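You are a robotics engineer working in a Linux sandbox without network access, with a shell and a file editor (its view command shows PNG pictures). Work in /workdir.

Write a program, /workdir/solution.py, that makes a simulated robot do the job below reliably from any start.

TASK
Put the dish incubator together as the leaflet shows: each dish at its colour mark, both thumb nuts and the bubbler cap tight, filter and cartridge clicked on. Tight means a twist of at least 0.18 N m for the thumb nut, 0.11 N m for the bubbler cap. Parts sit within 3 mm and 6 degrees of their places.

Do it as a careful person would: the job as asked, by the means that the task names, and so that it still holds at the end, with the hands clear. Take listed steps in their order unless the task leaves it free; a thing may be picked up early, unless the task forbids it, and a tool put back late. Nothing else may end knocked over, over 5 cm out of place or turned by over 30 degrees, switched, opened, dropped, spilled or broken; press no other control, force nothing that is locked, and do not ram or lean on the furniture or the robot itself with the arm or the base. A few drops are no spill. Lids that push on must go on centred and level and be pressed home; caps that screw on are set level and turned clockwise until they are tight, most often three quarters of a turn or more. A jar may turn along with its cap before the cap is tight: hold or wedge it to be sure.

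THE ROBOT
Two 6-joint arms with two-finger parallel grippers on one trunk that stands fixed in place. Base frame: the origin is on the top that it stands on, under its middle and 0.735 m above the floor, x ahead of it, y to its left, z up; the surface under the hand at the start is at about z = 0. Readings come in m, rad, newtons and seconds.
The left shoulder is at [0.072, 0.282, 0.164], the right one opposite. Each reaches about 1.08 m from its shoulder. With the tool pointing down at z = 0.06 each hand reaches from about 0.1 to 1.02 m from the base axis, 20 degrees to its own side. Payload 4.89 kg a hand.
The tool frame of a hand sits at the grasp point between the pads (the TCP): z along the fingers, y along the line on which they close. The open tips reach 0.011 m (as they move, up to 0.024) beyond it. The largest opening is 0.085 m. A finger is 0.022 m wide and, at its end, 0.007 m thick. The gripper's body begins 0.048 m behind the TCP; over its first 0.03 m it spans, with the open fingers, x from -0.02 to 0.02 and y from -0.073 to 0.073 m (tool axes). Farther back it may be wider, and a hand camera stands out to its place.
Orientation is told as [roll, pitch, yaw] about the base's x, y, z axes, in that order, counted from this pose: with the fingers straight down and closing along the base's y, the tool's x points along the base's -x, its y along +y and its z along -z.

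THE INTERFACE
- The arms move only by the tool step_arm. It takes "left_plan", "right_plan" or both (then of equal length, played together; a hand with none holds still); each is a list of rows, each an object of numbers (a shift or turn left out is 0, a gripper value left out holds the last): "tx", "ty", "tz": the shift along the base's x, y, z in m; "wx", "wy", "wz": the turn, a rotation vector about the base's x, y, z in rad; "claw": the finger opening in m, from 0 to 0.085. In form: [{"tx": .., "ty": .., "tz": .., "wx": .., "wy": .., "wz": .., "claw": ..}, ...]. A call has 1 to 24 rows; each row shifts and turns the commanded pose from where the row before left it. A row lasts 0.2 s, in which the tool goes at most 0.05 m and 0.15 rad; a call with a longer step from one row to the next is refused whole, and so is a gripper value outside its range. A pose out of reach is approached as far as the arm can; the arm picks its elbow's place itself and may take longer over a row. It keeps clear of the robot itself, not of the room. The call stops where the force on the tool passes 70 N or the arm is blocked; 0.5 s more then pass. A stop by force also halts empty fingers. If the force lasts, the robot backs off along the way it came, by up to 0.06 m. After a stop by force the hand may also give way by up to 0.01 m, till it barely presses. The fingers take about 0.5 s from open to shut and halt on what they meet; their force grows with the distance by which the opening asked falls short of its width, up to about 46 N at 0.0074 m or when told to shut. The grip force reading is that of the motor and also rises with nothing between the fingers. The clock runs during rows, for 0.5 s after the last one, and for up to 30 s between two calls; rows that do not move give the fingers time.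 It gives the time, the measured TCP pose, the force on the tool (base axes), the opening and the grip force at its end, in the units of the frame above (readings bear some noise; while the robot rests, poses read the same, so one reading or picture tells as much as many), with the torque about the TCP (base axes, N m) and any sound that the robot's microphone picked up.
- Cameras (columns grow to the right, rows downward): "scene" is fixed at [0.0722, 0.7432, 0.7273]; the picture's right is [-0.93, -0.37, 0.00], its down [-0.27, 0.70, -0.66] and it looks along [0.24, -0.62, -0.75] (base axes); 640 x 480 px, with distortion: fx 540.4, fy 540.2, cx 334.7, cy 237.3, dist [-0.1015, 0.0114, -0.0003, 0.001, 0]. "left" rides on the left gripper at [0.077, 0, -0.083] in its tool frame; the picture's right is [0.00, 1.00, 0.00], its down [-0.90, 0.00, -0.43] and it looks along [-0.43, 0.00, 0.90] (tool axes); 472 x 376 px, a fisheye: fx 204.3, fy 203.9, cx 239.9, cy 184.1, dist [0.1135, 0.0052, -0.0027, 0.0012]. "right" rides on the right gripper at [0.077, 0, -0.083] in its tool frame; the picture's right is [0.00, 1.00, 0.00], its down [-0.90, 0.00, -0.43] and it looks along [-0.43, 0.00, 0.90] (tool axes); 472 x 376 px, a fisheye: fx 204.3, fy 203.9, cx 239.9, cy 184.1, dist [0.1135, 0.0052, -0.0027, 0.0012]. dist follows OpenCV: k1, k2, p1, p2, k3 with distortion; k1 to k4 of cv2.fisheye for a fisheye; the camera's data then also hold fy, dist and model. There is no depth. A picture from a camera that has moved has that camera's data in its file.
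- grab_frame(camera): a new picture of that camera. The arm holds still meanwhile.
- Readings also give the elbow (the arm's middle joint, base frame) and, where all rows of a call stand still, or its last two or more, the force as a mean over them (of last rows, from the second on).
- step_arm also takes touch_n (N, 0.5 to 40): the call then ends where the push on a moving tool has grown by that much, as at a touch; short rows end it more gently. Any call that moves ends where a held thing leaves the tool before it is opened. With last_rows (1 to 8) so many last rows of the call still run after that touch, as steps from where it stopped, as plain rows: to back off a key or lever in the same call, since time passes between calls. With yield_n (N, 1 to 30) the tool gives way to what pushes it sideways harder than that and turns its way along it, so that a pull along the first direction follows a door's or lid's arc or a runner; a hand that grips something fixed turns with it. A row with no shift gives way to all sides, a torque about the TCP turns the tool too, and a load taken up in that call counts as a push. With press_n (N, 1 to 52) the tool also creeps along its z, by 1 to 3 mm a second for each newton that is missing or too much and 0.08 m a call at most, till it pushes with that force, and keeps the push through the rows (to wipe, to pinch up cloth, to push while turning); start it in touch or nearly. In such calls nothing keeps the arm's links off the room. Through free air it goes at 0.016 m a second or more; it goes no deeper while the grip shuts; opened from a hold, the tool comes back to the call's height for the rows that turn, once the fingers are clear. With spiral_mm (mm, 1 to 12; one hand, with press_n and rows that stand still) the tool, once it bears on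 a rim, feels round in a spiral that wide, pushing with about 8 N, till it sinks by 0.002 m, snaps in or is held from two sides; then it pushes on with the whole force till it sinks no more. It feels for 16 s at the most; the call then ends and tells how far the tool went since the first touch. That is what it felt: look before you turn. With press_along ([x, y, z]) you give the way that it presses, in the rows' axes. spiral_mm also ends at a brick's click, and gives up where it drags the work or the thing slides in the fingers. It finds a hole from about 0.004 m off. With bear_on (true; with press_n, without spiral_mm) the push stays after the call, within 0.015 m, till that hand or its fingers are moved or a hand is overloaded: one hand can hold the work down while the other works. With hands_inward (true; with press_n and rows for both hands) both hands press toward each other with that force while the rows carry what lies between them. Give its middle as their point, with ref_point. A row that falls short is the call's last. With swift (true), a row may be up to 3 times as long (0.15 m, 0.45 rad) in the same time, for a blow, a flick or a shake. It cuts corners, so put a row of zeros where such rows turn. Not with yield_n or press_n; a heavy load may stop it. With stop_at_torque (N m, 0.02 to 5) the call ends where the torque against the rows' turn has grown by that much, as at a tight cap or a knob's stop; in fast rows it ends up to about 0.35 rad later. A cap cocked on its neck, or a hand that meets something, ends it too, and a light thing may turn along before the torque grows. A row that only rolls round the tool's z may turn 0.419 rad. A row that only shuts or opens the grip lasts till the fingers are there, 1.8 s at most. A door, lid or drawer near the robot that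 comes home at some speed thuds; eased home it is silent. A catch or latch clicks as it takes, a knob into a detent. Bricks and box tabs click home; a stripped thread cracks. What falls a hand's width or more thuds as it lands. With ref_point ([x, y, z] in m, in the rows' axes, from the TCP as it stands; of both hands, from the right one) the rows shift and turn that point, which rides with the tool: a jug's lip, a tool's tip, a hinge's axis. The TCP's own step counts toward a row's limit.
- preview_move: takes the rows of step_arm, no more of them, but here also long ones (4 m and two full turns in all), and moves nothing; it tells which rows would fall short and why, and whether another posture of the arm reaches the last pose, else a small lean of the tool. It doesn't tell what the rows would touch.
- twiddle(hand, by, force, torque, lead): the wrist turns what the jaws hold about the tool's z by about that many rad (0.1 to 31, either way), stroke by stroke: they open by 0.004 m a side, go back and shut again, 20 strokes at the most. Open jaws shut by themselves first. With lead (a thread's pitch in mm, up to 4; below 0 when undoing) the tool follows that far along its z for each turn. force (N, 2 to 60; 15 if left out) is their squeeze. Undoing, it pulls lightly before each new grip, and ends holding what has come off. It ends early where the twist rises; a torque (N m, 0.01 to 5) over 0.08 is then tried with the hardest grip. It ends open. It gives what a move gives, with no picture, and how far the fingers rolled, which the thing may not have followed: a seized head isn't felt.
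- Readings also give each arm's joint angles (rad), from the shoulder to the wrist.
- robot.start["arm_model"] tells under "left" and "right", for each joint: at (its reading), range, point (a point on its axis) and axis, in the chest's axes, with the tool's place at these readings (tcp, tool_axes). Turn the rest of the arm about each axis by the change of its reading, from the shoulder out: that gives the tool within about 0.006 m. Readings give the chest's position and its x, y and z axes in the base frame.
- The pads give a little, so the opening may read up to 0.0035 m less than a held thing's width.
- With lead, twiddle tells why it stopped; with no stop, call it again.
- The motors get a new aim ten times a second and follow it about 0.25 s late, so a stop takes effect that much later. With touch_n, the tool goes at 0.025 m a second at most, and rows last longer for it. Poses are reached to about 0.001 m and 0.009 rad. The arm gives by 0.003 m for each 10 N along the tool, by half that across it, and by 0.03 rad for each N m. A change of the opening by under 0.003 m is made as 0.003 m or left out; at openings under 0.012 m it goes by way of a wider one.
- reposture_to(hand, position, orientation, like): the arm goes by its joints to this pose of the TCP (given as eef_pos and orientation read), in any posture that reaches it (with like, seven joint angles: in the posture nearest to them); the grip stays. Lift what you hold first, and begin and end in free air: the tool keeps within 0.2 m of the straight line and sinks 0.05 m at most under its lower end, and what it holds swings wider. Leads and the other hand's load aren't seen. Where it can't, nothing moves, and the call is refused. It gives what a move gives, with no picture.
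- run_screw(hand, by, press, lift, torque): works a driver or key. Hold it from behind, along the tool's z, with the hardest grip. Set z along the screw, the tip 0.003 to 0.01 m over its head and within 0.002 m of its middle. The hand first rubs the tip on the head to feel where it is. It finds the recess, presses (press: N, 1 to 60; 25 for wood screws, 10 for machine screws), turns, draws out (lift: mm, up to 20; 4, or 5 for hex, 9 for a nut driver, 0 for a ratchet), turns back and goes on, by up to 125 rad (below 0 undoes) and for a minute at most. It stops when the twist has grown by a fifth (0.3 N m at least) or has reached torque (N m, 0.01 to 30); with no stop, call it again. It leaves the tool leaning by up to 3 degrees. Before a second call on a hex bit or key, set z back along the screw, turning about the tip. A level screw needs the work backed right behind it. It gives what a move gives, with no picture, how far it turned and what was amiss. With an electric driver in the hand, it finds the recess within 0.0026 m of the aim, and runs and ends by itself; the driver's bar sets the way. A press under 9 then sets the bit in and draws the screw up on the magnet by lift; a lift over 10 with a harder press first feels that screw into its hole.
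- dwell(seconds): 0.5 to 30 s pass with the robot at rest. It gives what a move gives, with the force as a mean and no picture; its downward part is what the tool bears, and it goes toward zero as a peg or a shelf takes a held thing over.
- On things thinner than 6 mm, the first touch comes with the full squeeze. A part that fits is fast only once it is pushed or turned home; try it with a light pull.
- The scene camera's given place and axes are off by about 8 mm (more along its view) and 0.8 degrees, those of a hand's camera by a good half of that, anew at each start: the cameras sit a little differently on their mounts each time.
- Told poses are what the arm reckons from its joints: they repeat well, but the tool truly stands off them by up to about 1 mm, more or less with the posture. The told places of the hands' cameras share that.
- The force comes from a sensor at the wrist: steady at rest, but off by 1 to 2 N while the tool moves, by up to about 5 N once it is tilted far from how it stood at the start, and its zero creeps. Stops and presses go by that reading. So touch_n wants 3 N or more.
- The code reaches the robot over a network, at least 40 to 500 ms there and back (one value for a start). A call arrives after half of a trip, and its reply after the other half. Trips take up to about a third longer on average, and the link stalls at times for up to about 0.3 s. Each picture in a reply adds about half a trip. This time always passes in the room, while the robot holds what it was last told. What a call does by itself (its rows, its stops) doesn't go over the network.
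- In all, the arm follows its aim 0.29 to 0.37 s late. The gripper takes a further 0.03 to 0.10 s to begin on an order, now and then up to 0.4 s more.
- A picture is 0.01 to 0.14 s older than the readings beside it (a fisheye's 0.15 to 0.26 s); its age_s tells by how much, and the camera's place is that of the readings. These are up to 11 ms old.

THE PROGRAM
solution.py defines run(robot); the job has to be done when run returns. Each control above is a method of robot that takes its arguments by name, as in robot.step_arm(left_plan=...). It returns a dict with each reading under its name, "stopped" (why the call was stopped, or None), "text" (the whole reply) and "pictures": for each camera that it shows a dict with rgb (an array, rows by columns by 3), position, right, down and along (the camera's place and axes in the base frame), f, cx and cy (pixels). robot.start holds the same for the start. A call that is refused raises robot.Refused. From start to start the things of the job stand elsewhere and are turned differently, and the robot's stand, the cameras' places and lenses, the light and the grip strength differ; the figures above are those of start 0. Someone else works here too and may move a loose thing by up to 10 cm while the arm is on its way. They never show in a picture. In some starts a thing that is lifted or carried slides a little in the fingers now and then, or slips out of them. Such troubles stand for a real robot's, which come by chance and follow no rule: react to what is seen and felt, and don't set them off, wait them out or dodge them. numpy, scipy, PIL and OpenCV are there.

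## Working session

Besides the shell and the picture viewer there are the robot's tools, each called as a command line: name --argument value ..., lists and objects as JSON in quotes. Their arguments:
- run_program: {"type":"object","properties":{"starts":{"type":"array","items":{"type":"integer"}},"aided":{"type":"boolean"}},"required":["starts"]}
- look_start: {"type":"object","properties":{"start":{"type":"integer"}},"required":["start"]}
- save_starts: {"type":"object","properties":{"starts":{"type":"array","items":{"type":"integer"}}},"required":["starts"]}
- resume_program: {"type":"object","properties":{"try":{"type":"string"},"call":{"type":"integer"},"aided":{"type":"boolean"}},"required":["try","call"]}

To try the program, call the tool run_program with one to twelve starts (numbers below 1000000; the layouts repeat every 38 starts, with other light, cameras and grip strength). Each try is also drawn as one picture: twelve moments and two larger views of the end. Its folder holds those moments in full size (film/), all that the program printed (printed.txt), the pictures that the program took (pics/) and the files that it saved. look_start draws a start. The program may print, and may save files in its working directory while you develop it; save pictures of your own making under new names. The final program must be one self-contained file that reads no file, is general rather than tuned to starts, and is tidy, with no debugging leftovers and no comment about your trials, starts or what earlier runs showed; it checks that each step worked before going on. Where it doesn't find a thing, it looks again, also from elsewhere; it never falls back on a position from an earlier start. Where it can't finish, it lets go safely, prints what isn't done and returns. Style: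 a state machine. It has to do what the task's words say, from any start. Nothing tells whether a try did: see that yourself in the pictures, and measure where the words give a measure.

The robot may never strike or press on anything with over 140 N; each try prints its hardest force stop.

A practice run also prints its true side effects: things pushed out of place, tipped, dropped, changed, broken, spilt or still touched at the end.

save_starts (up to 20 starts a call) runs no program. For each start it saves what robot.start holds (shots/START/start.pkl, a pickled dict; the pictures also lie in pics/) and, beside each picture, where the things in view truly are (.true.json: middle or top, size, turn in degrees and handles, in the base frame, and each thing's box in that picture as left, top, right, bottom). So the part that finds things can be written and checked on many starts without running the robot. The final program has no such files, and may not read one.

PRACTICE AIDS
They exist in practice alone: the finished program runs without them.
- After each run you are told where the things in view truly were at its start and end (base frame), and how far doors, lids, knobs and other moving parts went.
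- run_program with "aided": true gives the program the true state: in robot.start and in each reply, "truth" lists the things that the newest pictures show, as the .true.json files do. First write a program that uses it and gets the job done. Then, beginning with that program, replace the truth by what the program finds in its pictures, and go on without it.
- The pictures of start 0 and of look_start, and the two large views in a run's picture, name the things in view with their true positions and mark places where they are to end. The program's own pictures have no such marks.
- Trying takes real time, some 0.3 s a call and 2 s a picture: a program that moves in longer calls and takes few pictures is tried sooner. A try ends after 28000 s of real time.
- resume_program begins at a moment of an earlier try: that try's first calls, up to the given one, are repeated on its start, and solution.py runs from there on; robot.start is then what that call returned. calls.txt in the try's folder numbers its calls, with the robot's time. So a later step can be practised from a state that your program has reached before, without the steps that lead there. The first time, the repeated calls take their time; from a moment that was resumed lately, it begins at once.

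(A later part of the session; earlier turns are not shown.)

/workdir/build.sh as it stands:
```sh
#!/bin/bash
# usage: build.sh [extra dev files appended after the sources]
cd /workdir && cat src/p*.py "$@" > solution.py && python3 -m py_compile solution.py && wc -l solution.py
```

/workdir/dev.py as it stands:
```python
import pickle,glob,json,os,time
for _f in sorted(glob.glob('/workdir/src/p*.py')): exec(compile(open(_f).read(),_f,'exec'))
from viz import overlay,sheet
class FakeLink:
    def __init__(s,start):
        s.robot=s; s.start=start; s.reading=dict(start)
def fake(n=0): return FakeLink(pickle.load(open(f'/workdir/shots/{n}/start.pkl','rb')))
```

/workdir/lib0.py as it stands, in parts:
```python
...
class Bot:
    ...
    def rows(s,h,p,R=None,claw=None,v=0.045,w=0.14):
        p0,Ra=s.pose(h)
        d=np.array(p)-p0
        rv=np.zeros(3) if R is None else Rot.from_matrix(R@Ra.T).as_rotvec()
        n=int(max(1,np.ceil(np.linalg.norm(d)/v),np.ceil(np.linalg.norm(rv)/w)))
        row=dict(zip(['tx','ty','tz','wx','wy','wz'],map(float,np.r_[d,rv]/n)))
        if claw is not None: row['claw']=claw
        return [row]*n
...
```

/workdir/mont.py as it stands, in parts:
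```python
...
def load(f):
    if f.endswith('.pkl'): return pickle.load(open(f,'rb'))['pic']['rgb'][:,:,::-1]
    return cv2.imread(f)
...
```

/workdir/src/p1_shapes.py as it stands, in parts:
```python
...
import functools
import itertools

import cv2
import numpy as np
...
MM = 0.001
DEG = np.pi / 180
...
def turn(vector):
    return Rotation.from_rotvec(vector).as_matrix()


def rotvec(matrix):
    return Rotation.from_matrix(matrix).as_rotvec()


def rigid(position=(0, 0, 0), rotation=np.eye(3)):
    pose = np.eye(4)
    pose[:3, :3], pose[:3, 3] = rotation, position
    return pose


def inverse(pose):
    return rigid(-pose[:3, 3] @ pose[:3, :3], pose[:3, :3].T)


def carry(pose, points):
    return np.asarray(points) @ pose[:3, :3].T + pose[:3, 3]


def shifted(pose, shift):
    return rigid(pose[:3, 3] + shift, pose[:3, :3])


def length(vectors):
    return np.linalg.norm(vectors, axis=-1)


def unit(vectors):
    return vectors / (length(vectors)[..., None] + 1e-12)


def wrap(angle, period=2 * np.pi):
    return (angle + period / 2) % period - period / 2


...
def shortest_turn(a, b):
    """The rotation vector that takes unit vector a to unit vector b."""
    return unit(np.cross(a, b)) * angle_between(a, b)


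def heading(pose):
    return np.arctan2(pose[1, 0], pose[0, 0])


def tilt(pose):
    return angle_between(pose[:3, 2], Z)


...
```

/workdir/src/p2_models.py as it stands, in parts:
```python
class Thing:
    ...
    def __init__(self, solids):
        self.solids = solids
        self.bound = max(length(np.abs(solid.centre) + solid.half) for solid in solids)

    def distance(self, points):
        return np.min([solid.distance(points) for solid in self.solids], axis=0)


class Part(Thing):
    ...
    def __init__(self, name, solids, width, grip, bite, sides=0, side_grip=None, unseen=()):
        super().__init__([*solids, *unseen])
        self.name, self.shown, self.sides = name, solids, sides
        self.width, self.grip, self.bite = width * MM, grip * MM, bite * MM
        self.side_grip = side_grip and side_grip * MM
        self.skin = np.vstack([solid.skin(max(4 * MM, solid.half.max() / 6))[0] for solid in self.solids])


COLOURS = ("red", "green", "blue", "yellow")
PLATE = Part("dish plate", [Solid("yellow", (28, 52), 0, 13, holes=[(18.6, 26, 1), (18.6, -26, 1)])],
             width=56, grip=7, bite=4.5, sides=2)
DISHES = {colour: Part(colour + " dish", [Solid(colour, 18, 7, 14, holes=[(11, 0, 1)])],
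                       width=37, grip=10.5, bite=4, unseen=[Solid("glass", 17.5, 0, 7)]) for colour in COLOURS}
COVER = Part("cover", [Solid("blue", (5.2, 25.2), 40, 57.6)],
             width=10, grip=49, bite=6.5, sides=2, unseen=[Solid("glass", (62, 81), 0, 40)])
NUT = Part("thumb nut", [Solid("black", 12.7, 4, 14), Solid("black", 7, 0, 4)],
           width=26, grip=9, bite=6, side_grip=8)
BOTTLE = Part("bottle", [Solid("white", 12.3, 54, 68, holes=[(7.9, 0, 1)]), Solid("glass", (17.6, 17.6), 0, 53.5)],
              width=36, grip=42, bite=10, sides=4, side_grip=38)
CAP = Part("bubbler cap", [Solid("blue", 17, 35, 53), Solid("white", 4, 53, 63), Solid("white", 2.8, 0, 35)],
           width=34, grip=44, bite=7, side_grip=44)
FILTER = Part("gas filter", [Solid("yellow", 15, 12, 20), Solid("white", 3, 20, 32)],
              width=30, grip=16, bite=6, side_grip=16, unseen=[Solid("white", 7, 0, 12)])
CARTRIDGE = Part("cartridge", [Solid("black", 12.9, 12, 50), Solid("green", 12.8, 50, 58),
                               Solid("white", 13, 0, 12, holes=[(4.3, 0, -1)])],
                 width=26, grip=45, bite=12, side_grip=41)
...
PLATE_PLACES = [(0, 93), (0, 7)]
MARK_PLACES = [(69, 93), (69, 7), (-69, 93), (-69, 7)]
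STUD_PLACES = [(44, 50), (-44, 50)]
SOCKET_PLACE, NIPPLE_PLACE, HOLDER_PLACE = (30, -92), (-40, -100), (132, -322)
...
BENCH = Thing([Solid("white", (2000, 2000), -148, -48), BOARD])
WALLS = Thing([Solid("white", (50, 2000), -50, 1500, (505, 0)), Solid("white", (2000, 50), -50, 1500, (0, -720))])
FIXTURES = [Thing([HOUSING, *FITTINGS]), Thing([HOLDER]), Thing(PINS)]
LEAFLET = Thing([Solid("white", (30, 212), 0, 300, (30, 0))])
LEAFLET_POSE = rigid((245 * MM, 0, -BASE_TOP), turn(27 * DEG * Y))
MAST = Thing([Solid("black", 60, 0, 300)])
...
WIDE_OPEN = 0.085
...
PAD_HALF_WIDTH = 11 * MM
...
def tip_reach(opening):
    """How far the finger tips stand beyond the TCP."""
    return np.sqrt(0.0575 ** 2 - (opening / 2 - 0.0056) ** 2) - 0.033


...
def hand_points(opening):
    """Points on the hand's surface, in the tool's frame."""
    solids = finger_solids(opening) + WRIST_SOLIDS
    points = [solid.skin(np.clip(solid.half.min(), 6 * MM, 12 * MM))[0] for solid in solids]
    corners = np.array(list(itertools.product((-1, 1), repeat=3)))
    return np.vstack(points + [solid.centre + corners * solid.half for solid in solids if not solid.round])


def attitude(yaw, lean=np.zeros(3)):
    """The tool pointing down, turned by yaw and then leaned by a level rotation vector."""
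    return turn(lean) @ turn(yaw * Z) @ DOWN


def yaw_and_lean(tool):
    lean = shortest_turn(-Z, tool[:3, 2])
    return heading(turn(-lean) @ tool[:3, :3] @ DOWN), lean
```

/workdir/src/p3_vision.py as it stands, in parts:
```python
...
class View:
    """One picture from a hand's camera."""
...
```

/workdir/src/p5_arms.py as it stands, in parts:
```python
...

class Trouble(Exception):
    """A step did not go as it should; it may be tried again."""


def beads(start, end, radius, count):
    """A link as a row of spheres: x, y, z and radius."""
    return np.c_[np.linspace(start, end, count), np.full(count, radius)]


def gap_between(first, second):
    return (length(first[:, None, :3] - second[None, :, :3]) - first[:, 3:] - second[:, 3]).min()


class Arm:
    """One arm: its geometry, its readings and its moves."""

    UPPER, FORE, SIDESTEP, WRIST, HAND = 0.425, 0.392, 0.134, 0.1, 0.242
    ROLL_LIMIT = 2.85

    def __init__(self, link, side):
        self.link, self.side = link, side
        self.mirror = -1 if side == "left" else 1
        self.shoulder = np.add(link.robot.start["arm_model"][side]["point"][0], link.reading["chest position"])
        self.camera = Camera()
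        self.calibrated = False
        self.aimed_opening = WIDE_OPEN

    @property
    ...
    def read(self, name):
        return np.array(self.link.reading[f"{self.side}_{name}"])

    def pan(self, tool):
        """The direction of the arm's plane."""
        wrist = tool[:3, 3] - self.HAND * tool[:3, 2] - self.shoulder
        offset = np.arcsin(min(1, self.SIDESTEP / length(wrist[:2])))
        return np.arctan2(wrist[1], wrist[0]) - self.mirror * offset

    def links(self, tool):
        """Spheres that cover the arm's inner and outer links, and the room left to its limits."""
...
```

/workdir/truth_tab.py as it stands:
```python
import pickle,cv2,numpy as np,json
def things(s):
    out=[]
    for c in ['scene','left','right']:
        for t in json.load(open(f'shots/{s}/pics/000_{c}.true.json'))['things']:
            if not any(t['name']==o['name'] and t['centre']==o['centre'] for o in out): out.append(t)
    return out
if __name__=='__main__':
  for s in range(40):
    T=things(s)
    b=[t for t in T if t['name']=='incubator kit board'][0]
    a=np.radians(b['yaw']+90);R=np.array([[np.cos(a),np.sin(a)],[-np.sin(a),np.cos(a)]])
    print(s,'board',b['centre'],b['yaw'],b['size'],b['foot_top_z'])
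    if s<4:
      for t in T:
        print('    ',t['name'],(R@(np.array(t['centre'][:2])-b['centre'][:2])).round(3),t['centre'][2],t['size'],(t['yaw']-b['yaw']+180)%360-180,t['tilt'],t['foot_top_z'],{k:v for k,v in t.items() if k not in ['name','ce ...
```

```bash
cd /workdir && git init -q 2>/dev/null; mv src/p5_arms.py src/p4_arms.py && python3 - <<'E'
s=open('src/p4_arms.py').read()
s=s.replace('''class Arm:
''','''def line(start, goal, step=0.045):
    """Poses one row apart on the straight way from start to goal, without start."""
    shift, swing = goal[:3, 3] - start[:3, 3], rotvec(goal[:3, :3] @ start[:3, :3].T)
    count = int(max(length(shift) / step, length(swing) / 0.14)) + 1
    return [rigid(start[:3, 3] + share * shift, turn(share * swing) @ start[:3, :3])
            for share in np.arange(1, count + 1) / count]


def rows_through(poses):
    steps = [np.r_[after[:3, 3] - before[:3, 3], rotvec(after[:3, :3] @ before[:3, :3].T)]
             for before, after in zip(poses, poses[1:])]
    return [dict(zip(("tx", "ty", "tz", "wx", "wy", "wz"), step.tolist())) for step in steps]


class Link:
    """The robot and its latest readings."""

    def __init__(self, robot):
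        self.robot, self.reading = robot, dict(robot.start)

    def call(self, control, **arguments):
        try:
            reply = getattr(self.robot, control)(**arguments)
        except self.robot.Refused as refusal:
            raise Trouble(f"{control} was refused: {refusal}") from refusal
        self.reading.update(reply)
        return reply


class Arm:
''')
s+='''
    def sweep(self, start, goal):
        """A way across that stays clear of the arm's own foot and keeps the wrist's roll in range."""
        def angles(tool):
            yaw, lean = yaw_and_lean(tool)
            return np.r_[self.pan(tool) + wrap(yaw - self.pan(tool)), lean]

        def pushed_out(position):
            offset = (position - self.shoulder) * (1, 1, 0)
            return position + unit(offset) * max(0, self.ELBOW_ROOM - length(offset))

        first, last = angles(start), angles(goal)
        here, there = pushed_out(start[:3, 3]), pushed_out(goal[:3, 3])
        count = int(max(length(there - here) / 0.04, length(last - first) / 0.13)) + 1
        corners = [start]
        for share in np.arange(count + 1) / count:
            between = first + share * (last - first)
            corners.append(rigid(pushed_out(here + share * (there - here)), attitude(between[0], between[1:])))
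        corners.append(goal)
        return [pose for before, after in zip(corners, corners[1:]) if not np.allclose(before, after)
                for pose in line(before, after)]

    def reaches(self, way):
        """Ask the robot whether it can follow this way."""
        poses = [self.pose, *way]
        picks = np.unique(np.linspace(0, len(way), MOST_ROWS + 1).round().astype(int))
        reply = self.link.call("preview_move", **{self.side + "_plan": rows_through([poses[i] for i in picks])})
        return "fall short" not in reply["text"]

    def step(self, rows, **options):
        """Play rows. Returns why they were stopped, if they were."""
        for first in range(0, len(rows), MOST_ROWS):
            plan = {self.side + "_plan": rows[first:first + MOST_ROWS]}
            stopped = self.link.call("step_arm", **plan, **options)["stopped"]
            if stopped:
                return stopped
        return None

    def follow(self, way):
        """Go through free air, and make sure that the way's end was reached."""
        stopped = self.step(rows_through([self.pose, *way]) + [{}])
        if stopped or length(self.pose[:3, 3] - way[-1][:3, 3]) > 5 * MM:
            raise Trouble(f"the {self.side} hand did not get where it was sent: {stopped or 'out of reach'}")

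    def move(self, goal, step=0.045):
        self.follow(line(self.pose, goal, step))

    def feel(self, goal, force=4):
        """Creep toward goal. Returns whether something was touched on the way."""
        return self.step(rows_through([self.pose, *line(self.pose, goal, 1.2 * MM)]), touch_n=force) is not None

    def set_fingers(self, opening):
        self.step([{"claw": float(np.clip(opening, 0, WIDE_OPEN))}, {}, {}])

    def picture(self):
        picture = self.link.call("grab_frame", camera=self.side)["pictures"][self.side]
        return View(picture, self.camera, self.pose, self.opening)
'''
s=s.replace('''    ROLL_LIMIT = 2.85
''','''    ROLL_LIMIT, ELBOW_ROOM = 2.85, 0.31
''').replace('''class Trouble(Exception):''','''MOST_ROWS = 24


class Trouble(Exception):''').replace("        self.aimed_opening = WIDE_OPEN\n","")
open('src/p4_arms.py','w').write(s)
E
cat > src/p5_world.py <<'E'


# ---------------------------------------------------------------- the bench, ways over it and grasps

HOVER = 0.06
LEANS = np.array([0, 15, -15, 30, -30, 45, -45, 60, -60, 75, -75]) * DEG


class Item:
    """A part of the kit where it was last seen."""

    def __init__(self, part, pose):
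        self.part, self.pose = part, pose
        self.fitted = False


class Grasp:
    """How an arm takes an item and sets it down: the tool's poses and the fingers' openings there."""

    def __init__(self, arm, item, hold, cost):
        self.arm, self.item, self.hold, self.cost = arm, item, hold, cost
        self.pick = self.place = self.opening = self.release = None


class World:
    """All that the arms have to keep clear of."""

    def __init__(self, arms):
        self.arms, self.items = arms, []
        self.base = None
        self.leaflet_shift = 0.0

    def on_base(self, place, height=0.0, yaw=0.0):
        """A pose on the incubator, from a place in mm."""
        return self.base @ rigid((place[0] * MM, place[1] * MM, height), turn(yaw * Z))

    def obstacles(self, without=None):
        fixed = [(thing, self.base) for thing in (BENCH, *FIXTURES)]
        return fixed + [(item.part, item.pose) for item in self.items if item is not without]

    def surroundings(self):
        leaflet = self.base @ shifted(LEAFLET_POSE, self.leaflet_shift * Y)
        return [(LEAFLET, leaflet), (WALLS, self.base), (MAST, np.eye(4))]

    @staticmethod
    def gaps(points, obstacles, radius=0.0, far=0.06):
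        """For each obstacle, its distance from the nearest point, up to far."""
        found = []
        for thing, pose in obstacles:
            local = carry(inverse(pose), points)
            near = length(local) < thing.bound + np.max(radius) + far
            reach = np.broadcast_to(radius, near.shape)[near]
            found.append(np.min(thing.distance(local[near]) - reach, initial=far))
        return np.array(found)

    def arm_room(self, arm, tool, hand):
        """Room, less a margin, from the arm's limits, from both arms and from the surroundings."""
        inner, outer, room = arm.links(tool)
        if room < 0:
            return room
        hand = np.c_[hand[::5], np.zeros(len(hand[::5]))]
        other = next(each for each in self.arms if each is not arm)
        other_hand = beads(other.pose[:3, 3], carry(other.pose, (0.03, 0, -0.1)), 0.08, 2)
        moving = np.vstack([hand, outer])
        return min(room, gap_between(hand, inner) - 0.03,
                   gap_between(moving, np.vstack([*other.links(other.pose)[:2], other_hand])) - 0.03,
                   self.gaps(moving[:, :3], self.surroundings(), moving[:, 3]).min() - 0.012,
                   self.gaps(outer[:, :3], self.obstacles(), outer[:, 3]).min() - 0.015)

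    def is_free(self, arm, tool, opening, load=None, margin=0.02):
        """Whether the hand, and what it carries, is well clear of everything at this pose."""
        points = carry(tool, hand_points(round(opening, 3)))
        if load:
            points = np.vstack([points, carry(tool @ load.hold, load.item.part.skin)])
        clear = self.gaps(points, self.obstacles(load and load.item)).min() > margin
        return clear and self.arm_room(arm, tool, points) >= 0

    def route(self, arm, start, goal, opening, load=None):
        """The lowest free way that goes straight up, across and straight down; None without one."""
        for height in np.arange(0.11, 0.42, 0.03):
            above = [shifted(pose, max(0, height - pose[2, 3]) * Z) for pose in (start, goal)]
            across = [above[0], *arm.sweep(*above)]
            if all(self.is_free(arm, tool, opening, load) for tool in across[::-1]):
                return line(start, above[0]) + across[1:] + line(above[1], goal)
        return None

    def stance(self, arm, tool, item, gripping, picking):
        """The cost of the hand's standing here with the item, and the opening for coming and going."""
        shut = carry(tool, hand_points(item.part.width))
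        if arm.links(tool)[2] < 0 or self.gaps(shut, self.obstacles(item)).min() < 1 * MM:
            return np.inf, None
        best = np.inf, None
        for play in (10 * MM, 6.5 * MM, 4 * MM):
            opening = round(min(item.part.width + 2 * play, WIDE_OPEN), 3)
            points = carry(tool, hand_points(opening))
            column = np.vstack([points + rise * Z for rise in (0, 0.012, 0.025, 0.045)])
            gaps = self.gaps(column, [*self.obstacles(item), (item.part, gripping)])
            cost = np.exp(-gaps[:-1] / (4 * MM)).sum() + np.exp(-gaps[-1] / (3 * MM if picking else 2 * MM))
            if gaps.min() > 1 * MM and cost < best[0]:
                best = cost, opening
        room = min(self.arm_room(arm, shifted(tool, rise * Z), shut + rise * Z) for rise in (0, HOVER, 2 * HOVER))
        if room < 0:
            return np.inf, None
        return best[0] + 0.3 * np.exp(-room / 0.01), best[1]

    def best_stance(self, arm, item, hold, pose, turns, picking):
        """Of the turns about the item's axis, the one at which the hand stands best."""
        options = [(np.inf, None, None)]
        for angle in turns:
            gripping = pose @ rigid(rotation=turn(angle * Z))
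            tool = gripping @ inverse(hold)
            if abs(tool[2, 1]) < 0.35 and tool[2, 2] < (-0.6 if picking else -0.2):
                cost, opening = self.stance(arm, tool, item, gripping, picking)
                roll = abs(wrap(yaw_and_lean(tool)[0] - arm.pan(tool)))
                options.append((cost + 0.02 * roll + abs(tool[2, 1]), tool, opening))
        return min(options, key=lambda option: option[0])

    def grasps(self, item, goal, arms):
        """Ways to take the item and set it at goal, the best first."""
        part, pose, found = item.part, item.pose, []
        turns = np.arange(part.sides or 18) * 2 * np.pi / (part.sides or 18)
        if not part.sides and tilt(pose) > 10 * DEG:
            pose = rigid(pose[:3, 3], turn(shortest_turn(Z, pose[:3, 2])) @ turn(
                np.arctan2(-pose[0, 2], pose[1, 2]) * Z))
        for lean, (rank, arm) in itertools.product(LEANS, enumerate(arms)):
            penalty = 0.15 * rank + (abs(lean - 0) * 0.8 if tilt(pose) < 30 * DEG else 0)
            if found and penalty > min(grasp.cost for grasp in found) + 0.3:
                continue
            hold = part.hold(lean, tilt(pose))
            grasp = Grasp(arm, item, hold, penalty)
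            cost, grasp.pick, grasp.opening = self.best_stance(arm, item, hold, pose, turns, True)
            if cost < np.inf:
                more, grasp.place, grasp.release = self.best_stance(arm, item, hold, goal, turns, False)
                grasp.cost += cost + more
                if more < np.inf:
                    found.append(grasp)
        return sorted(found, key=lambda grasp: grasp.cost)
E
python3 - <<'E'
s=open('/workdir/src/p2_models.py').read()
s=s.replace('''solid.half.max() / 6))[0] for solid in self.solids])
''','''solid.half.max() / 6))[0] for solid in self.solids])

    def hold(self, lean, tipped):
        """The part's pose in the frame of a tool that takes it across its x, leaning off its axis."""
        if tipped < 30 * DEG:
            height, bite, slant = self.grip, self.bite, abs(lean)
        else:
            height, bite, slant = self.side_grip or self.grip, self.width / 2 - 3 * MM, abs(tipped - abs(lean))
        depth = min((bite - PAD_HALF_WIDTH * np.sin(slant)) / np.cos(slant), 14 * MM)
        axes = turn(lean * X) @ np.array([Y, X, -Z]).T
        return inverse(rigid(height * Z + (depth - tip_reach(self.width)) * axes[:, 2], axes))
''')
open('/workdir/src/p2_models.py','w').write(s)
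E
cat > truthworld.py <<'E'
NAMES={'dish plate':PLATE,'chamber cover':COVER,'thumb nut':NUT,'humidifier bottle':BOTTLE,'bubbler cap':CAP,'gas filter':FILTER,'carbon cartridge':CARTRIDGE,**{c+' culture dish':DISHES[c] for c in COLOURS}}
def truth_pose(t):
    part=NAMES[t['name']]; h=t['size'][2]; c=np.array(t['centre'])
    if t['tilt']>25: R=turn(Z*t['yaw']*DEG)@turn(Y*t['tilt']*DEG)
    else: R=turn(Z*(t['yaw']-(90 if part is COVER else 0))*DEG)
    p=c-R[:,2]*h/2
    if t['tilt']==0: p[2]=t['foot_top_z'][0]
    return rigid(p,R)
def truth_base(T):
    b=[t for t in T if t['name']=='incubator kit board'][0]
    R=turn(Z*(b['yaw']+90)*DEG); p=np.array(b['centre'])-R@np.array([.072,-.002,0]); p[2]=.048
    return rigid(p,R)
def truth_items(T): return [Item(NAMES[t['name']],truth_pose(t)) for t in T if t['name'] in NAMES]
E
cat > plan_test.py <<'E'
from dev import *
from truth_tab import things
exec(open('truthworld.py').read())
import sys
def goals(w):
    return [(PLATE,w.on_base(PLATE_PLACES[0],0,np.pi/2)),(PLATE,w.on_base(PLATE_PLACES[1],0,np.pi/2))]+[(DISHES[c],w.on_base((np.sign(m[0])*26,m[1]),0.009)) for c,m in zip(['blue','red','green','yellow'],MARK_PLACES)]+[(COVER,w.on_base((0,50)))]+[(NUT,w.on_base(p,0.04)) for p in STUD_PLACES]+[(BOTTLE,w.on_base(SOCKET_PLACE)),(CAP,w.on_base(SOCKET_PLACE,0.018)),(FILTER,w.on_base(SOCKET_PLACE,0.071)),(CARTRIDGE,w.on_base(NIPPLE_PLACE))]
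for s in map(int,sys.argv[1:]):
    L=fake(s); arms=[Arm(L,'left'),Arm(L,'right')]; w=World(arms); T=things(s); w.base=truth_base(T); w.items=truth_items(T)
    for a in arms:
        L.reading[a.side+'_eef_pos']=[0.42,-0.42*a.mirror,0.55]
    for part,goal in goals(w):
        its=[i for i in w.items if i.part is part and not i.fitted]
        if not its: print(s,part.name,'not in view'); continue
        it=its[0]; t=time.time(); G=w.grasps(it,goal,arms); t=time.time()-t
        if G:
            g=G[0]; t2=time.time(); r=w.route(g.arm,g.pick,g.place,part.width,g)
            print(s,'%-12s'%part.name,'tilt %2d'%(tilt(it.pose)/DEG),g.arm.side,'cost %.2f'%g.cost,'n',len(G),'lean %d/%d'%tuple(length(yaw_and_lean(p)[1])/DEG for p in (g.pick,g.place)),'yaw %d/%d'%tuple(yaw_and_lean(p)[0]/DEG for p in (g.pick,g.place)),g.opening,g.release,'%.1fs'%t,'route',r and (len(r),round(max(p[2,3] for p in r),2)),'%.1fs'%(time.time()-t2))
        else: print(s,part.name,'NO GRASP',it.pose[:3,3].round(3),'%.1fs'%t)
        it.pose=goal; it.fitted=True
E
python3 plan_test.py 0
```

```text
0 dish plate NO GRASP [0.219 0.294 0.008] 0.4s
0 dish plate   tilt  0 left cost 0.75 n 3 lean 14/14 yaw -169/3 0.076 0.076 0.5s route None 1.0s
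0 blue dish    tilt  0 left cost 0.43 n 12 lean 0/0 yaw -36/-26 0.057 0.057 10.0s route (14, np.float64(0.17)) 0.1s
0 red dish     tilt  0 left cost 0.47 n 12 lean 0/0 yaw -56/-86 0.057 0.057 9.8s route (10, np.float64(0.14)) 0.0s
0 green dish   tilt  0 left cost 0.43 n 12 lean 0/0 yaw -36/33 0.057 0.057 10.6s route (16, np.float64(0.17)) 0.1s
0 yellow dish  tilt  0 left cost 0.41 n 12 lean 0/0 yaw -76/-26 0.057 0.057 9.8s route (12, np.float64(0.14)) 0.0s
0 cover        tilt  0 left cost 0.61 n 12 lean 0/0 yaw 94/-86 0.03 0.03 1.1s route (30, np.float64(0.2)) 0.2s
0 thumb nut    tilt  0 left cost 0.71 n 14 lean 0/0 yaw -36/-26 0.046 0.046 11.4s route (15, np.float64(0.17)) 0.1s
0 thumb nut    tilt  0 left cost 0.65 n 14 lean 0/0 yaw -144/-46 0.046 0.046 10.8s route (19, np.float64(0.17)) 0.1s
0 bottle       tilt  0 left cost 0.07 n 6 lean 0/0 yaw -2/-86 0.056 0.056 1.3s route (17, np.float64(0.17)) 0.1s
0 bubbler cap NO GRASP [ 0.426 -0.252  0.025] 0.1s
0 gas filter   tilt  0 left cost 0.18 n 8 lean 0/0 yaw -125/-46 0.05 0.05 6.7s route (17, np.float64(0.2)) 0.1s
0 cartridge    tilt 89 right cost 1.02 n 1 lean 14/74 yaw 64/33 0.046 0.046 0.9s route (20, np.float64(0.2)) 0.1s
```

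```bash
cd /workdir && cat > dbg.py <<'E'
def why(w,arm,tool,item,opening):
    hand=carry(tool,hand_points(opening)); inner,outer,room=arm.links(tool)
    h=np.c_[hand[::5],np.zeros(len(hand[::5]))]; other=[a for a in w.arms if a is not arm][0]; mv=np.vstack([h,outer])
    oh=beads(other.pose[:3, 3], carry(other.pose, (0.03, 0, -0.1)), 0.08, 2)
    g=w.gaps(hand,w.obstacles(item)); names=['bench','base','holder','pins']+[i.part.name for i in w.items if i is not item]
    return 'room %.3f self %.3f other %.3f/%.3f/%.3f surr %s outer %.3f hand %s'%(room,gap_between(h,inner),gap_between(mv,other.links(other.pose)[0]),gap_between(mv,other.links(other.pose)[1]),gap_between(mv,oh),w.gaps(mv[:,:3],w.surroundings(),mv[:,3]).round(3),w.gaps(outer[:,:3],w.obstacles(),outer[:,3]).min(),[(n,round(x*1000,1)) for n,x in zip(names,g.tolist()) if x<0.005])
E
cat > t2.py <<'E'
from dev import *
from truth_tab import things
exec(open('truthworld.py').read()); exec(open('dbg.py').read())
s=0
L=fake(s); arms=[Arm(L,'left'),Arm(L,'right')]; w=World(arms); T=things(s); w.base=truth_base(T); w.items=truth_items(T)
for a in arms: L.reading[a.side+'_eef_pos']=[0.42,-0.42*a.mirror,0.55]
it=w.items[0]
for arm in arms:
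  for lean in (0,15,-15,30,-30):
    for a in (0,np.pi):
        tool=it.pose@rigid(rotation=turn(a*Z))@inverse(PLATE.hold(lean*DEG,0))
        print(arm.side,lean,round(a),why(w,arm,tool,it,0.076))
it=[i for i in w.items if i.part is CAP][0]
pose=it.pose;pose = rigid(pose[:3, 3], turn(shortest_turn(Z, pose[:3, 2])) @ turn(np.arctan2(-pose[0, 2], pose[1, 2]) * Z))
print(pose.round(2))
for lean in (45,-45,60,-60,75,-75,90):
    for a in (0,np.pi):
        tool=pose@rigid(rotation=turn(a*Z))@inverse(CAP.hold(lean*DEG,np.pi/2))
        if tool[2,2]<0: print(lean,round(a),why(w,arms[1],tool,it,0.042))
E
python3 t2.py
```

```text
left 0 0 room -0.036 self 0.038 other 0.427/0.467/0.665 surr [0.06 0.06 0.06] outer 0.060 hand []
left 0 3 room -0.036 self 0.038 other 0.471/0.467/0.665 surr [0.06 0.06 0.06] outer 0.060 hand []
left 15 0 room -0.027 self 0.010 other 0.373/0.367/0.695 surr [0.06 0.06 0.06] outer 0.060 hand []
left 15 3 room -0.024 self 0.068 other 0.426/0.495/0.616 surr [0.06 0.06 0.06] outer 0.060 hand []
left -15 0 room -0.024 self 0.068 other 0.405/0.495/0.616 surr [0.06 0.06 0.06] outer 0.060 hand []
left -15 3 room -0.027 self 0.011 other 0.373/0.367/0.695 surr [0.06 0.06 0.06] outer 0.060 hand []
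left 30 0 room -0.013 self -0.010 other 0.320/0.312/0.605 surr [0.06 0.06 0.06] outer 0.060 hand []
left 30 3 room 0.006 self 0.084 other 0.359/0.451/0.582 surr [0.06 0.06 0.06] outer 0.050 hand []
left -30 0 room 0.006 self 0.080 other 0.359/0.451/0.582 surr [0.06 0.06 0.06] outer 0.050 hand []
left -30 3 room -0.013 self -0.003 other 0.320/0.312/0.605 surr [0.06 0.06 0.06] outer 0.060 hand []
right 0 0 room 0.171 self 0.420 other -0.002/0.244/0.232 surr [0.06 0.06 0.06] outer 0.060 hand []
right 0 3 room -0.072 self 0.450 other -0.002/0.244/0.232 surr [0.06 0.06 0.06] outer 0.060 hand []
right 15 0 room 0.098 self 0.374 other 0.014/0.236/0.204 surr [0.06 0.06 0.06] outer 0.060 hand []
right 15 3 room -0.072 self 0.459 other -0.012/0.242/0.280 surr [0.06 0.06 0.06] outer 0.060 hand []
right -15 0 room 0.240 self 0.442 other -0.012/0.242/0.280 surr [0.06 0.06 0.06] outer 0.060 hand []
right -15 3 room -0.072 self 0.412 other 0.016/0.236/0.204 surr [0.06 0.06 0.06] outer 0.060 hand []
right 30 0 room 0.025 self 0.315 other 0.017/0.242/0.173 surr [0.06  0.06  0.005] outer 0.060 hand []
right 30 3 room -0.072 self 0.447 other -0.005/0.263/0.343 surr [0.06  0.06  0.058] outer 0.050 hand []
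right -30 0 room 0.298 self 0.443 other -0.018/0.263/0.343 surr [0.06  0.06  0.058] outer 0.050 hand []
right -30 3 room -0.073 self 0.357 other 0.033/0.242/0.173 surr [0.06  0.06  0.005] outer 0.060 hand []
[[ 0.47  0.    0.88  0.43]
 [-0.88  0.    0.47 -0.25]
 [-0.   -1.    0.    0.02]
 [ 0.    0.    0.    1.  ]]
45 0 room -0.028 self 0.350 other 0.436/0.431/0.533 surr [-0.001  0.06   0.06 ] outer 0.057 hand [('bench', 3.3), ('holder', -1.6)]
-45 3 room 0.247 self 0.315 other 0.436/0.431/0.533 surr [-0.001  0.06   0.06 ] outer 0.057 hand [('bench', 3.3), ('holder', -1.6)]
60 0 room -0.013 self 0.351 other 0.432/0.424/0.540 surr [0.039 0.06  0.06 ] outer 0.060 hand [('bench', 3.6), ('holder', -2.3)]
-60 3 room 0.311 self 0.316 other 0.432/0.424/0.540 surr [0.057 0.06  0.06 ] outer 0.060 hand [('bench', 3.6), ('holder', -2.3)]
75 0 room 0.002 self 0.339 other 0.432/0.424/0.559 surr [0.054 0.06  0.06 ] outer 0.060 hand [('bench', 3.8), ('holder', -1.8)]
-75 3 room 0.262 self 0.303 other 0.432/0.424/0.559 surr [0.06 0.06 0.06] outer 0.060 hand [('bench', 3.8), ('holder', -1.8)]
90 0 room 0.016 self 0.310 other 0.434/0.426/0.580 surr [0.06 0.06 0.06] outer 0.060 hand [('bench', 4.0), ('holder', 0.5)]
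```

```bash
cd /workdir && python3 - <<'E'
s=open('src/p5_world.py').read()
i=s.index('    def stance(')
s=s[:i]+'''    def stance(self, arm, tool, item, gripping):
        """What it costs for the hand to stand here, its least gap, and the opening to come and go with."""
        shut = carry(tool, hand_points(item.part.width))
        others = self.obstacles(item)
        if arm.links(tool)[2] < 0 or self.gaps(shut, others, far=0.01).min() < LEAST_GAP:
            return None
        room = min(self.arm_room(arm, shifted(tool, rise * Z), shut + rise * Z) for rise in (0, HOVER, 2 * HOVER))
        options = []
        for play in (10 * MM, 6.5 * MM, 4 * MM) if room >= 0 else ():
            opening = round(min(item.part.width + 2 * play, WIDE_OPEN), 3)
            points = carry(tool, hand_points(opening))
            points = points[points[:, 2] < 0.17]
            column = np.vstack([points + rise * Z for rise in (0, 0.012, 0.025, 0.045)])
            gaps = self.gaps(column, [*others, (item.part, gripping)], far=0.02)
            if gaps.min() > LEAST_GAP:
                cost = np.exp(-gaps / (4 * MM)).sum() + 0.3 * np.exp(-room / 0.01)
                options.append((cost, gaps.min(), opening))
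            if gaps[:-1][gaps[:-1] < 2 * MM + play].size == 0:
                break
        return min(options, default=None)

    def best_stance(self, arm, item, hold, pose, picking):
        """Of the turns about the item's axis that look alike, the one at which the hand stands best."""
        count, options = item.part.sides or 18, []
        for angle in np.arange(count) * 2 * np.pi / count:
            gripping = pose @ rigid(rotation=turn(angle * Z))
            tool = gripping @ inverse(hold)
            if abs(tool[2, 1]) < 0.3 and tool[2, 2] < (-0.6 if picking else -0.2):
                stance = self.stance(arm, tool, item, gripping)
                if stance:
                    roll = abs(wrap(yaw_and_lean(tool)[0] - arm.pan(tool)))
                    options.append(Stance(stance[0] + 0.03 * roll + abs(tool[2, 1]), *stance[1:], tool))
        return min(options, key=lambda option: option.cost, default=None)

    def grasps(self, item, goal, arms):
        """Ways to take the item and set it at goal: the roomy and upright ones first."""
        part, pose, tipped, tight = item.part, item.pose, tilt(item.pose), []
        if not part.sides and tipped > 10 * DEG:
            pose = rigid(pose[:3, 3], level_across(pose[:3, 2]))
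        slides = (0,) if tipped < 30 * DEG else (0, 5 * MM, 9 * MM)
        for slide, size in itertools.product(slides, sorted(LEANS, key=lambda size: max(size, abs(tipped - size)))):
            found = []
            for (rank, arm), lean in itertools.product(enumerate(arms), {size, -size}):
                hold = part.hold(lean, tipped, slide)
                pick = self.best_stance(arm, item, hold, pose, True)
                place = pick and self.best_stance(arm, item, hold, goal, False)
                if place:
                    found.append(Grasp(arm, item, hold, pick, place, pick.cost + place.cost + 0.3 * rank))
            for grasp in sorted(found, key=lambda each: each.cost):
                if min(grasp.pick.gap, grasp.place.gap) > 2.2 * MM:
                    yield grasp
                else:
                    tight.append(grasp)
        yield from sorted(tight, key=lambda each: each.cost)
'''
i=s.index('class Grasp:'); j=s.index('class World:')
s=s[:i]+'''@dataclass
class Stance:
    """Where the hand stands to take or leave an item, and how much room it has there."""

    cost: float
    gap: float
    opening: float
    tool: np.ndarray


@dataclass
class Grasp:
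    """How an arm takes an item and sets it down. hold is the item's pose in the tool's frame."""

    arm: Arm
    item: Item
    hold: np.ndarray
    pick: Stance
    place: Stance
    cost: float


'''+s[j:]
s=s.replace("LEANS = np.array([0, 15, -15, 30, -30, 45, -45, 60, -60, 75, -75]) * DEG","LEAST_GAP = 1 * MM\nLEANS = np.array([0, 15, 30, 45, 60, 75]) * DEG")
s=s.replace("*other.links(other.pose)[:2], other_hand])) - 0.03","*other.links(other.pose)[:2], other_hand])) - 0.012")
s=s.replace('''        found = []
        for thing, pose in obstacles:
            local = carry(inverse(pose), points)
            near = length(local) < thing.bound + np.max(radius) + far
            reach = np.broadcast_to(radius, near.shape)[near]
            found.append(np.min(thing.distance(local[near]) - reach, initial=far))
        return np.array(found)
''','''        found = np.full(len(obstacles), far)
        radius = np.broadcast_to(radius, len(points))
        for index, (thing, pose) in enumerate(obstacles):
            offset = points - carry(pose, thing.middle)
            near = np.einsum("ij,ij->i", offset, offset) < (thing.bound + radius + far) ** 2
            if near.any():
                found[index] = min(far, (thing.distance(carry(inverse(pose), points[near])) - radius[near]).min())
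        return found
''')
open('src/p5_world.py','w').write(s)
s=open('src/p2_models.py').read()
s=s.replace('''        self.bound = max(length(np.abs(solid.centre) + solid.half) for solid in solids)
''','''        self.middle = np.mean([solid.centre for solid in solids], axis=0)
        self.bound = max(length(np.abs(solid.centre - self.middle) + solid.half) for solid in solids)
''')
s=s.replace("def hold(self, lean, tipped):","def hold(self, lean, tipped, slide=0.0):").replace("rigid(height * Z + (depth","rigid((height + slide) * Z + (depth")
open('src/p2_models.py','w').write(s)
s=open('src/p1_shapes.py').read()
s=s.replace("import itertools\n","import itertools\nfrom dataclasses import dataclass\n")
s=s.replace('''def heading(pose):''','''def level_across(axis):
    """A rotation whose z is this axis and whose x is level."""
    across = unit(np.cross(Z, axis))
    return np.array([across, np.cross(axis, across), axis]).T


def heading(pose):''')
s=s.replace('''    return np.linalg.norm(vectors, axis=-1)''','''    return np.sqrt(np.einsum("...i,...i", vectors, vectors))''')
open('src/p1_shapes.py','w').write(s)
s=open('plan_test.py').read()
s=s.replace("[0.42,-0.42*a.mirror,0.55]","[0.33,-0.22*a.mirror,0.62]")
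s=s.replace("G=w.grasps(it,goal,arms);","G=list(itertools.islice(w.grasps(it,goal,arms),1));").replace("g.pick,g.place,part","g.pick.tool,g.place.tool,part").replace("(g.pick,g.place)","(g.pick.tool,g.place.tool)").replace("g.opening,g.release","g.pick.opening,g.place.opening,'gap %.1f/%.1f'%(g.pick.gap/MM,g.place.gap/MM)").replace("round(max(p[2,3] for p in r),2)","'%.2f'%max(p[2,3] for p in r)")
s=s.replace("        it.pose=goal;","        if G and G[0].arm is not arms[0]: arms=arms[::-1]\n        it.pose=goal;")
open('plan_test.py','w').write(s)
E
python3 plan_test.py 0 3
```

```text
0 dish plate   tilt  0 right cost 0.97 n 1 lean 0/0 yaw 67/3 0.076 0.076 gap 8.0/8.1 0.1s route (14, '0.14') 0.0s
0 dish plate   tilt  0 right cost 0.83 n 1 lean 0/0 yaw 11/3 0.076 0.076 gap 8.0/8.1 0.1s route (15, '0.17') 0.0s
0 blue dish    tilt  0 right cost 0.73 n 1 lean 0/0 yaw 43/73 0.057 0.057 gap 9.8/5.8 1.0s route (14, '0.17') 0.0s
0 red dish     tilt  0 right cost 0.76 n 1 lean 0/0 yaw 63/53 0.057 0.057 gap 9.8/5.8 0.8s route (10, '0.14') 0.0s
0 green dish   tilt  0 right cost 0.70 n 1 lean 0/0 yaw 23/33 0.057 0.057 gap 9.8/5.8 0.8s route (14, '0.17') 0.0s
0 yellow dish  tilt  0 right cost 0.76 n 1 lean 0/0 yaw 84/-26 0.057 0.057 gap 9.8/5.8 1.0s route (20, '0.14') 0.1s
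0 cover        tilt  0 right cost 1.18 n 1 lean 0/0 yaw 94/93 0.03 0.03 gap 3.3/3.3 0.1s route (12, '0.20') 0.1s
0 thumb nut    tilt  0 right cost 0.98 n 1 lean 0/0 yaw 3/53 0.046 0.046 gap 5.2/5.2 1.0s route (15, '0.17') 0.0s
0 thumb nut    tilt  0 right cost 0.93 n 1 lean 0/0 yaw 35/53 0.046 0.046 gap 5.2/5.2 0.8s route (16, '0.17') 0.0s
0 bottle       tilt  0 right cost 0.42 n 1 lean 0/0 yaw -2/3 0.056 0.056 gap 10.4/10.4 0.1s route (11, '0.17') 0.0s
0 bubbler cap  tilt 89 right cost 0.87 n 1 lean 30/59 yaw 28/93 0.054 0.054 gap 5.3/10.0 0.7s route (20, '0.20') 0.0s
0 gas filter   tilt  0 right cost 0.48 n 1 lean 0/0 yaw 34/33 0.05 0.05 gap 10.2/10.2 0.5s route (11, '0.20') 0.0s
0 cartridge    tilt 89 right cost 1.20 n 1 lean 15/74 yaw 64/33 0.046 0.046 gap 5.0/10.1 0.1s route (20, '0.20') 0.1s
3 dish plate   tilt  0 left cost 0.81 n 1 lean 0/0 yaw 14/11 0.076 0.076 gap 8.0/8.1 0.1s route (9, '0.14') 0.0s
3 dish plate   tilt  0 right cost 1.12 n 1 lean 0/0 yaw 176/11 0.076 0.076 gap 8.0/8.1 0.0s route (30, '0.17') 0.1s
3 blue dish    tilt  0 left cost 0.98 n 1 lean 0/0 yaw -61/-38 0.057 0.057 gap 9.8/5.8 0.3s route (15, '0.17') 0.0s
3 red dish     tilt  0 left cost 0.69 n 1 lean 0/0 yaw -43/-58 0.057 0.057 gap 9.8/5.8 0.8s route (11, '0.14') 0.0s
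3 green dish   tilt  0 left cost 0.74 n 1 lean 0/0 yaw -67/-138 0.057 0.057 gap 9.8/5.8 0.8s route (15, '0.17') 0.0s
3 yellow dish  tilt  0 left cost 0.71 n 1 lean 0/0 yaw -68/-18 0.057 0.057 gap 9.8/5.8 0.8s route (12, '0.14') 0.0s
3 cover        tilt  0 left cost 1.16 n 1 lean 0/0 yaw -78/-78 0.03 0.03 gap 3.3/3.3 0.1s route (12, '0.20') 0.0s
3 thumb nut    tilt  0 left cost 0.95 n 1 lean 0/0 yaw -82/-38 0.046 0.046 gap 5.2/5.2 0.4s route (16, '0.17') 0.0s
3 thumb nut    tilt  0 left cost 0.93 n 1 lean 0/0 yaw -51/-58 0.046 0.046 gap 5.2/5.2 0.7s route (16, '0.17') 0.0s
3 bottle       tilt  0 left cost 0.43 n 1 lean 0/0 yaw 48/-78 0.056 0.056 gap 10.4/10.4 0.1s route (22, '0.17') 0.1s
3 bubbler cap  tilt 89 left cost 1.85 n 1 lean 30/59 yaw -66/22 0.042 0.054 gap 1.7/9.9 1.2s route (22, '0.20') 0.1s
3 gas filter   tilt  0 right cost 0.76 n 1 lean 0/0 yaw -37/21 0.05 0.05 gap 10.2/10.2 0.4s route (14, '0.20') 0.0s
3 cartridge    tilt 89 right cost 1.05 n 1 lean 44/44 yaw -79/101 0.046 0.046 gap 4.2/10.1 0.1s route (33, '0.20') 0.1s
```

```bash
cd /workdir && python3 -c "
import numpy as np; print(np.load('cal006.npy')[10:14])" && cat > exp6.py <<'E'

import pickle
def brief(reply,side):
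    print('   ',reply['stopped'],'|',[l for l in reply['text'].split('\n') if not l.startswith(('left','right','chest','t:','truth'))],reply.get(side+'_eef_pos'),reply.get(side+'_contact_force'),reply.get(side+'_ft_torque'),'w',reply.get(side+'_grip_width'),reply.get(side+'_gripper_force'))
N=[0]
def snap(arm,label):
    r=arm.link.call('grab_frame',camera=arm.side)
    pickle.dump(dict(pic=r['pictures'][arm.side],truth=r.get('truth'),tool=arm.pose,opening=arm.opening,side=arm.side,label=label),open('v%02d.pkl'%N[0],'wb')); N[0]+=1
    return r
def run(robot):
    L=Link(robot); arms=[Arm(L,'right'),Arm(L,'left')]; w=World(arms)
    T=robot.start['truth']
    T=T['things'] if isinstance(T,dict) else T
    w.base=rigid((BASE[0],BASE[1],.048),turn(BASE[2]*Z)); w.items=truth_items(T)
    print([i.part.name for i in w.items])
    left=arms[1]; arm=arms[0]
    left.move(shifted(left.pose,0.2*Z)); left.move(rigid((0.33,0.22,0.62),DOWN))
    goals=[(PLATE,w.on_base(PLATE_PLACES[0],0,np.pi/2)),(PLATE,w.on_base(PLATE_PLACES[1],0,np.pi/2))]+[(DISHES[c],w.on_base((np.sign(m[0])*26,m[1]),0.009)) for c,m in zip(['blue','red','green','yellow'],MARK_PLACES)]+[(COVER,w.on_base((0,50)))]
    for part,goal in goals:
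        it=[i for i in w.items if i.part is part and not i.fitted][0]
        g=next(w.grasps(it,goal,[arm])); print(part.name)
        hover=shifted(g.pick.tool,0.07*Z)
        way=w.route(arm,arm.pose,hover,0.085); print('reach',arm.reaches(way)); arm.follow(way); arm.set_fingers(g.pick.opening)
        snap(arm,'hover '+part.name)
        arm.move(g.pick.tool,0.025); print('err',((arm.pose-g.pick.tool)[:3,3]/MM).round(2),(rotvec(arm.pose[:3,:3]@g.pick.tool[:3,:3].T)/DEG).round(2))
        arm.set_fingers(0 if 'dish' not in part.name[-4:] else part.width-0.004); brief(L.reading,arm.side)
        above=shifted(g.place.tool,0.025*Z)
        arm.follow(w.route(arm,arm.pose,above,part.width,g)); brief(L.reading,arm.side)
        print('err',((arm.pose-above)[:3,3]/MM).round(2),(rotvec(arm.pose[:3,:3]@above[:3,:3].T)/DEG).round(2))
        snap(arm,'above '+part.name)
        arm.move(above); print('err2',((arm.pose-above)[:3,3]/MM).round(2),(rotvec(arm.pose[:3,:3]@above[:3,:3].T)/DEG).round(2))
        if part is not COVER: arm.move(shifted(g.place.tool,0.008*Z),0.01)
        print('touch',arm.feel(shifted(g.place.tool,-0.006*Z)),((arm.pose-g.place.tool)[:3,3]/MM).round(2)); brief(L.reading,arm.side)
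        arm.set_fingers(g.place.opening); brief(L.reading,arm.side)
        arm.move(shifted(arm.pose,0.07*Z))
        r=snap(arm,'after '+part.name)
        it.pose=goal; it.fitted=True
        print('goal',goal[:3,3].round(4),[(t['name'],t['centre'],t['yaw'],t['tilt'],t['foot_top_z']) for t in r['truth'] if NAMES.get(t['name']) is part])
E
python3 -c "
import numpy as np; c=np.load('cal006.npy'); print('BASE=',c[10:13].tolist())" > base0.py; ./build.sh truthworld.py base0.py exp6.py
```

```text
[0.27698163 0.08502194 0.07238699 0.04797062]
875 solution.py
```

run_program --starts '[0]' --aided true

```text
start 0: the program ran to its end; ended at 159 s after 99 calls; force stops 0; side effects: none; picture: runs/009_start0/film.png
truly, at the start (base frame, m): dish plate middle [0.219, 0.294, 0.015], turned 157.0 degrees; dish plate middle [0.256, 0.41, 0.015], turned 101.0 degrees; blue culture dish middle [0.263, -0.174, 0.015], turned -86.0 degrees; red culture dish middle [0.323, -0.105, 0.015], turned -86.0 degrees; green culture dish middle [0.327, -0.169, 0.015], turned -86.0 degrees; yellow culture dish middle [0.258, -0.109, 0.015], turned -86.0 degrees; chamber cover middle [0.4, 0.342, 0.037], turned -86.0 degrees; humidifier bottle middle [0.405, 0.18, 0.042], turned 88.0 degrees; thumb nut middle [0.268, -0.241, 0.015], turned -86.0 degrees; thumb nut middle [0.313, -0.256, 0.015], turned 166.0 degrees; bubbler cap middle [0.454, -0.237, 0.025], turned 28.0 degrees; gas filter middle [0.382, -0.18, 0.024], turned -95.0 degrees; carbon cartridge middle [0.514, -0.15, 0.021], turned 64.0 degrees; incubator leaflet middle [0.618, 0.108, 0.133], turned -86.0 degrees; incubator kit board middle [0.349, 0.088, 0.023], turned -86.0 degrees
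truly, at the end (base frame, m): dish plate middle [0.27, 0.178, 0.055], turned 94.0 degrees; dish plate middle [0.276, 0.093, 0.055], turned 94.0 degrees; blue culture dish middle [0.296, 0.18, 0.064], turned -56.0 degrees; red culture dish middle [0.302, 0.094, 0.064], turned -95.0 degrees; green culture dish middle [0.244, 0.176, 0.064], turned -75.0 degrees; yellow culture dish middle [0.25, 0.091, 0.064], turned 164.0 degrees; chamber cover middle [0.273, 0.134, 0.077], turned -86.0 degrees; humidifier bottle middle [0.405, 0.18, 0.042], turned 88.0 degrees; thumb nut middle [0.268, -0.241, 0.015], turned -86.0 degrees; thumb nut middle [0.313, -0.256, 0.015], turned 166.0 degrees; bubbler cap middle [0.463, -0.252, 0.025], turned -58.0 degrees; gas filter middle [0.382, -0.18, 0.024], turned -95.0 degrees; carbon cartridge middle [0.511, -0.148, 0.021], turned 150.0 degrees; incubator base middle [0.277, 0.083, 0.055], turned -86.0 degrees; incubator kit board middle [0.349, 0.088, 0.023], turned -86.0 degrees; incubator leaflet middle [0.618, 0.108, 0.133], turned -86.0 degrees
(right hand): the force on the tool changed by as much as was asked; the commanded pose now lies on the row's line, as far along as the tool got | ["stopped in row 11 (right hand): the force on the tool changed by as much as was asked; the commanded pose now lies on the row's line, as far along as the tool got"] [0.2444, 0.1758, 0.0866] [0.6, 0.2, 0.3] [-0.03, 0.08, 0.02] w 0.0369 16.5
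    None | [] [0.2444, 0.1758, 0.0866] [0.4, 0.1, -0.1] [-0.02, 0.06, 0.03] w 0.0567 0.1
goal [0.2443 0.1759 0.057 ] [('green culture dish', [0.244, 0.176, 0.064], -75.0, 0, [0.057, 0.071])]
yellow dish
reach True
err [-0.4  -0.1  -0.33] [-0.11  0.01  0.11]
    None | [] [0.2576, -0.1091, 0.0374] [-0.2, -1.0, 0.5] [0.12, 0.0, 0.02] w 0.0364 18.0
    None | [] [0.2504, 0.0906, 0.1116] [0.1, 0.0, 0.0] [0.01, 0.02, 0.01] w 0.0364 17.7
err [-0.14  0.48  0.07] [-0.1   0.05 -0.33]
err2 [-0.24  0.48  0.07] [-0.15 -0.05  0.18]
touch True [ 0.36 -0.02 -0.03]
    stopped in row 10 (right hand): the force on the tool changed by as much as was asked; the commanded pose now lies on the row's line, as far along as the tool got | ["stopped in row 10 (right hand): the force on the tool changed by as much as was asked; the commanded pose now lies on the row's line, as far along as the tool got"] [0.2509, 0.0901, 0.0865] [-0.7, 0.3, 0.9] [-0.07, -0.1, 0.03] w 0.0364 16.9
    None | [] [0.2509, 0.0901, 0.0864] [-0.6, 0.5, 0.4] [-0.08, -0.07, 0.03] w 0.0577 0.3
goal [0.2505 0.0901 0.057 ] [('yellow culture dish', [0.25, 0.091, 0.064], 164.0, 0, [0.057, 0.071])]
cover
reach True
err [-0.1  1.3 -0.1] [-0.12  0.11 -0.21]
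    None | [] [0.3998, 0.3433, 0.0752] [-0.3, 0.0, -0.3] [0.23, -0.06, 0.07] w 0.012 45.6
    None | [] [0.2734, 0.1343, 0.1401] [0.1, -0.2, -0.9] [0.03, 0.02, 0.02] w 0.012 45.7
err [ 0.03 -0.59  0.1 ] [-0.13  0.16  0.16]
err2 [ 0.03 -0.59  0.2 ] [-0.13  0.16  0.16]
touch True [-0.17 -0.29  0.3 ]
    stopped in row 24 (right hand): the force on the tool changed by as much as was asked; the commanded pose now lies on the row's line, as far along as the tool got | ["stopped in row 24 (right hand): the force on the tool changed by as much as was asked; the commanded pose now lies on the row's line, as far along as the tool got"] [0.2732, 0.1346, 0.1153] [0.1, 0.4, -1.6] [-0.07, 0.02, 0.02] w 0.012 45.6
    None | [] [0.2732, 0.1347, 0.1153] [0.5, 0.0, 0.2] [0.0, 0.07, 0.02] w 0.0304 0.0
goal [0.2734 0.1349 0.048 ] [('chamber cover', [0.273, 0.134, 0.077], -86.0, 0, [0.048, 0.106])]
```

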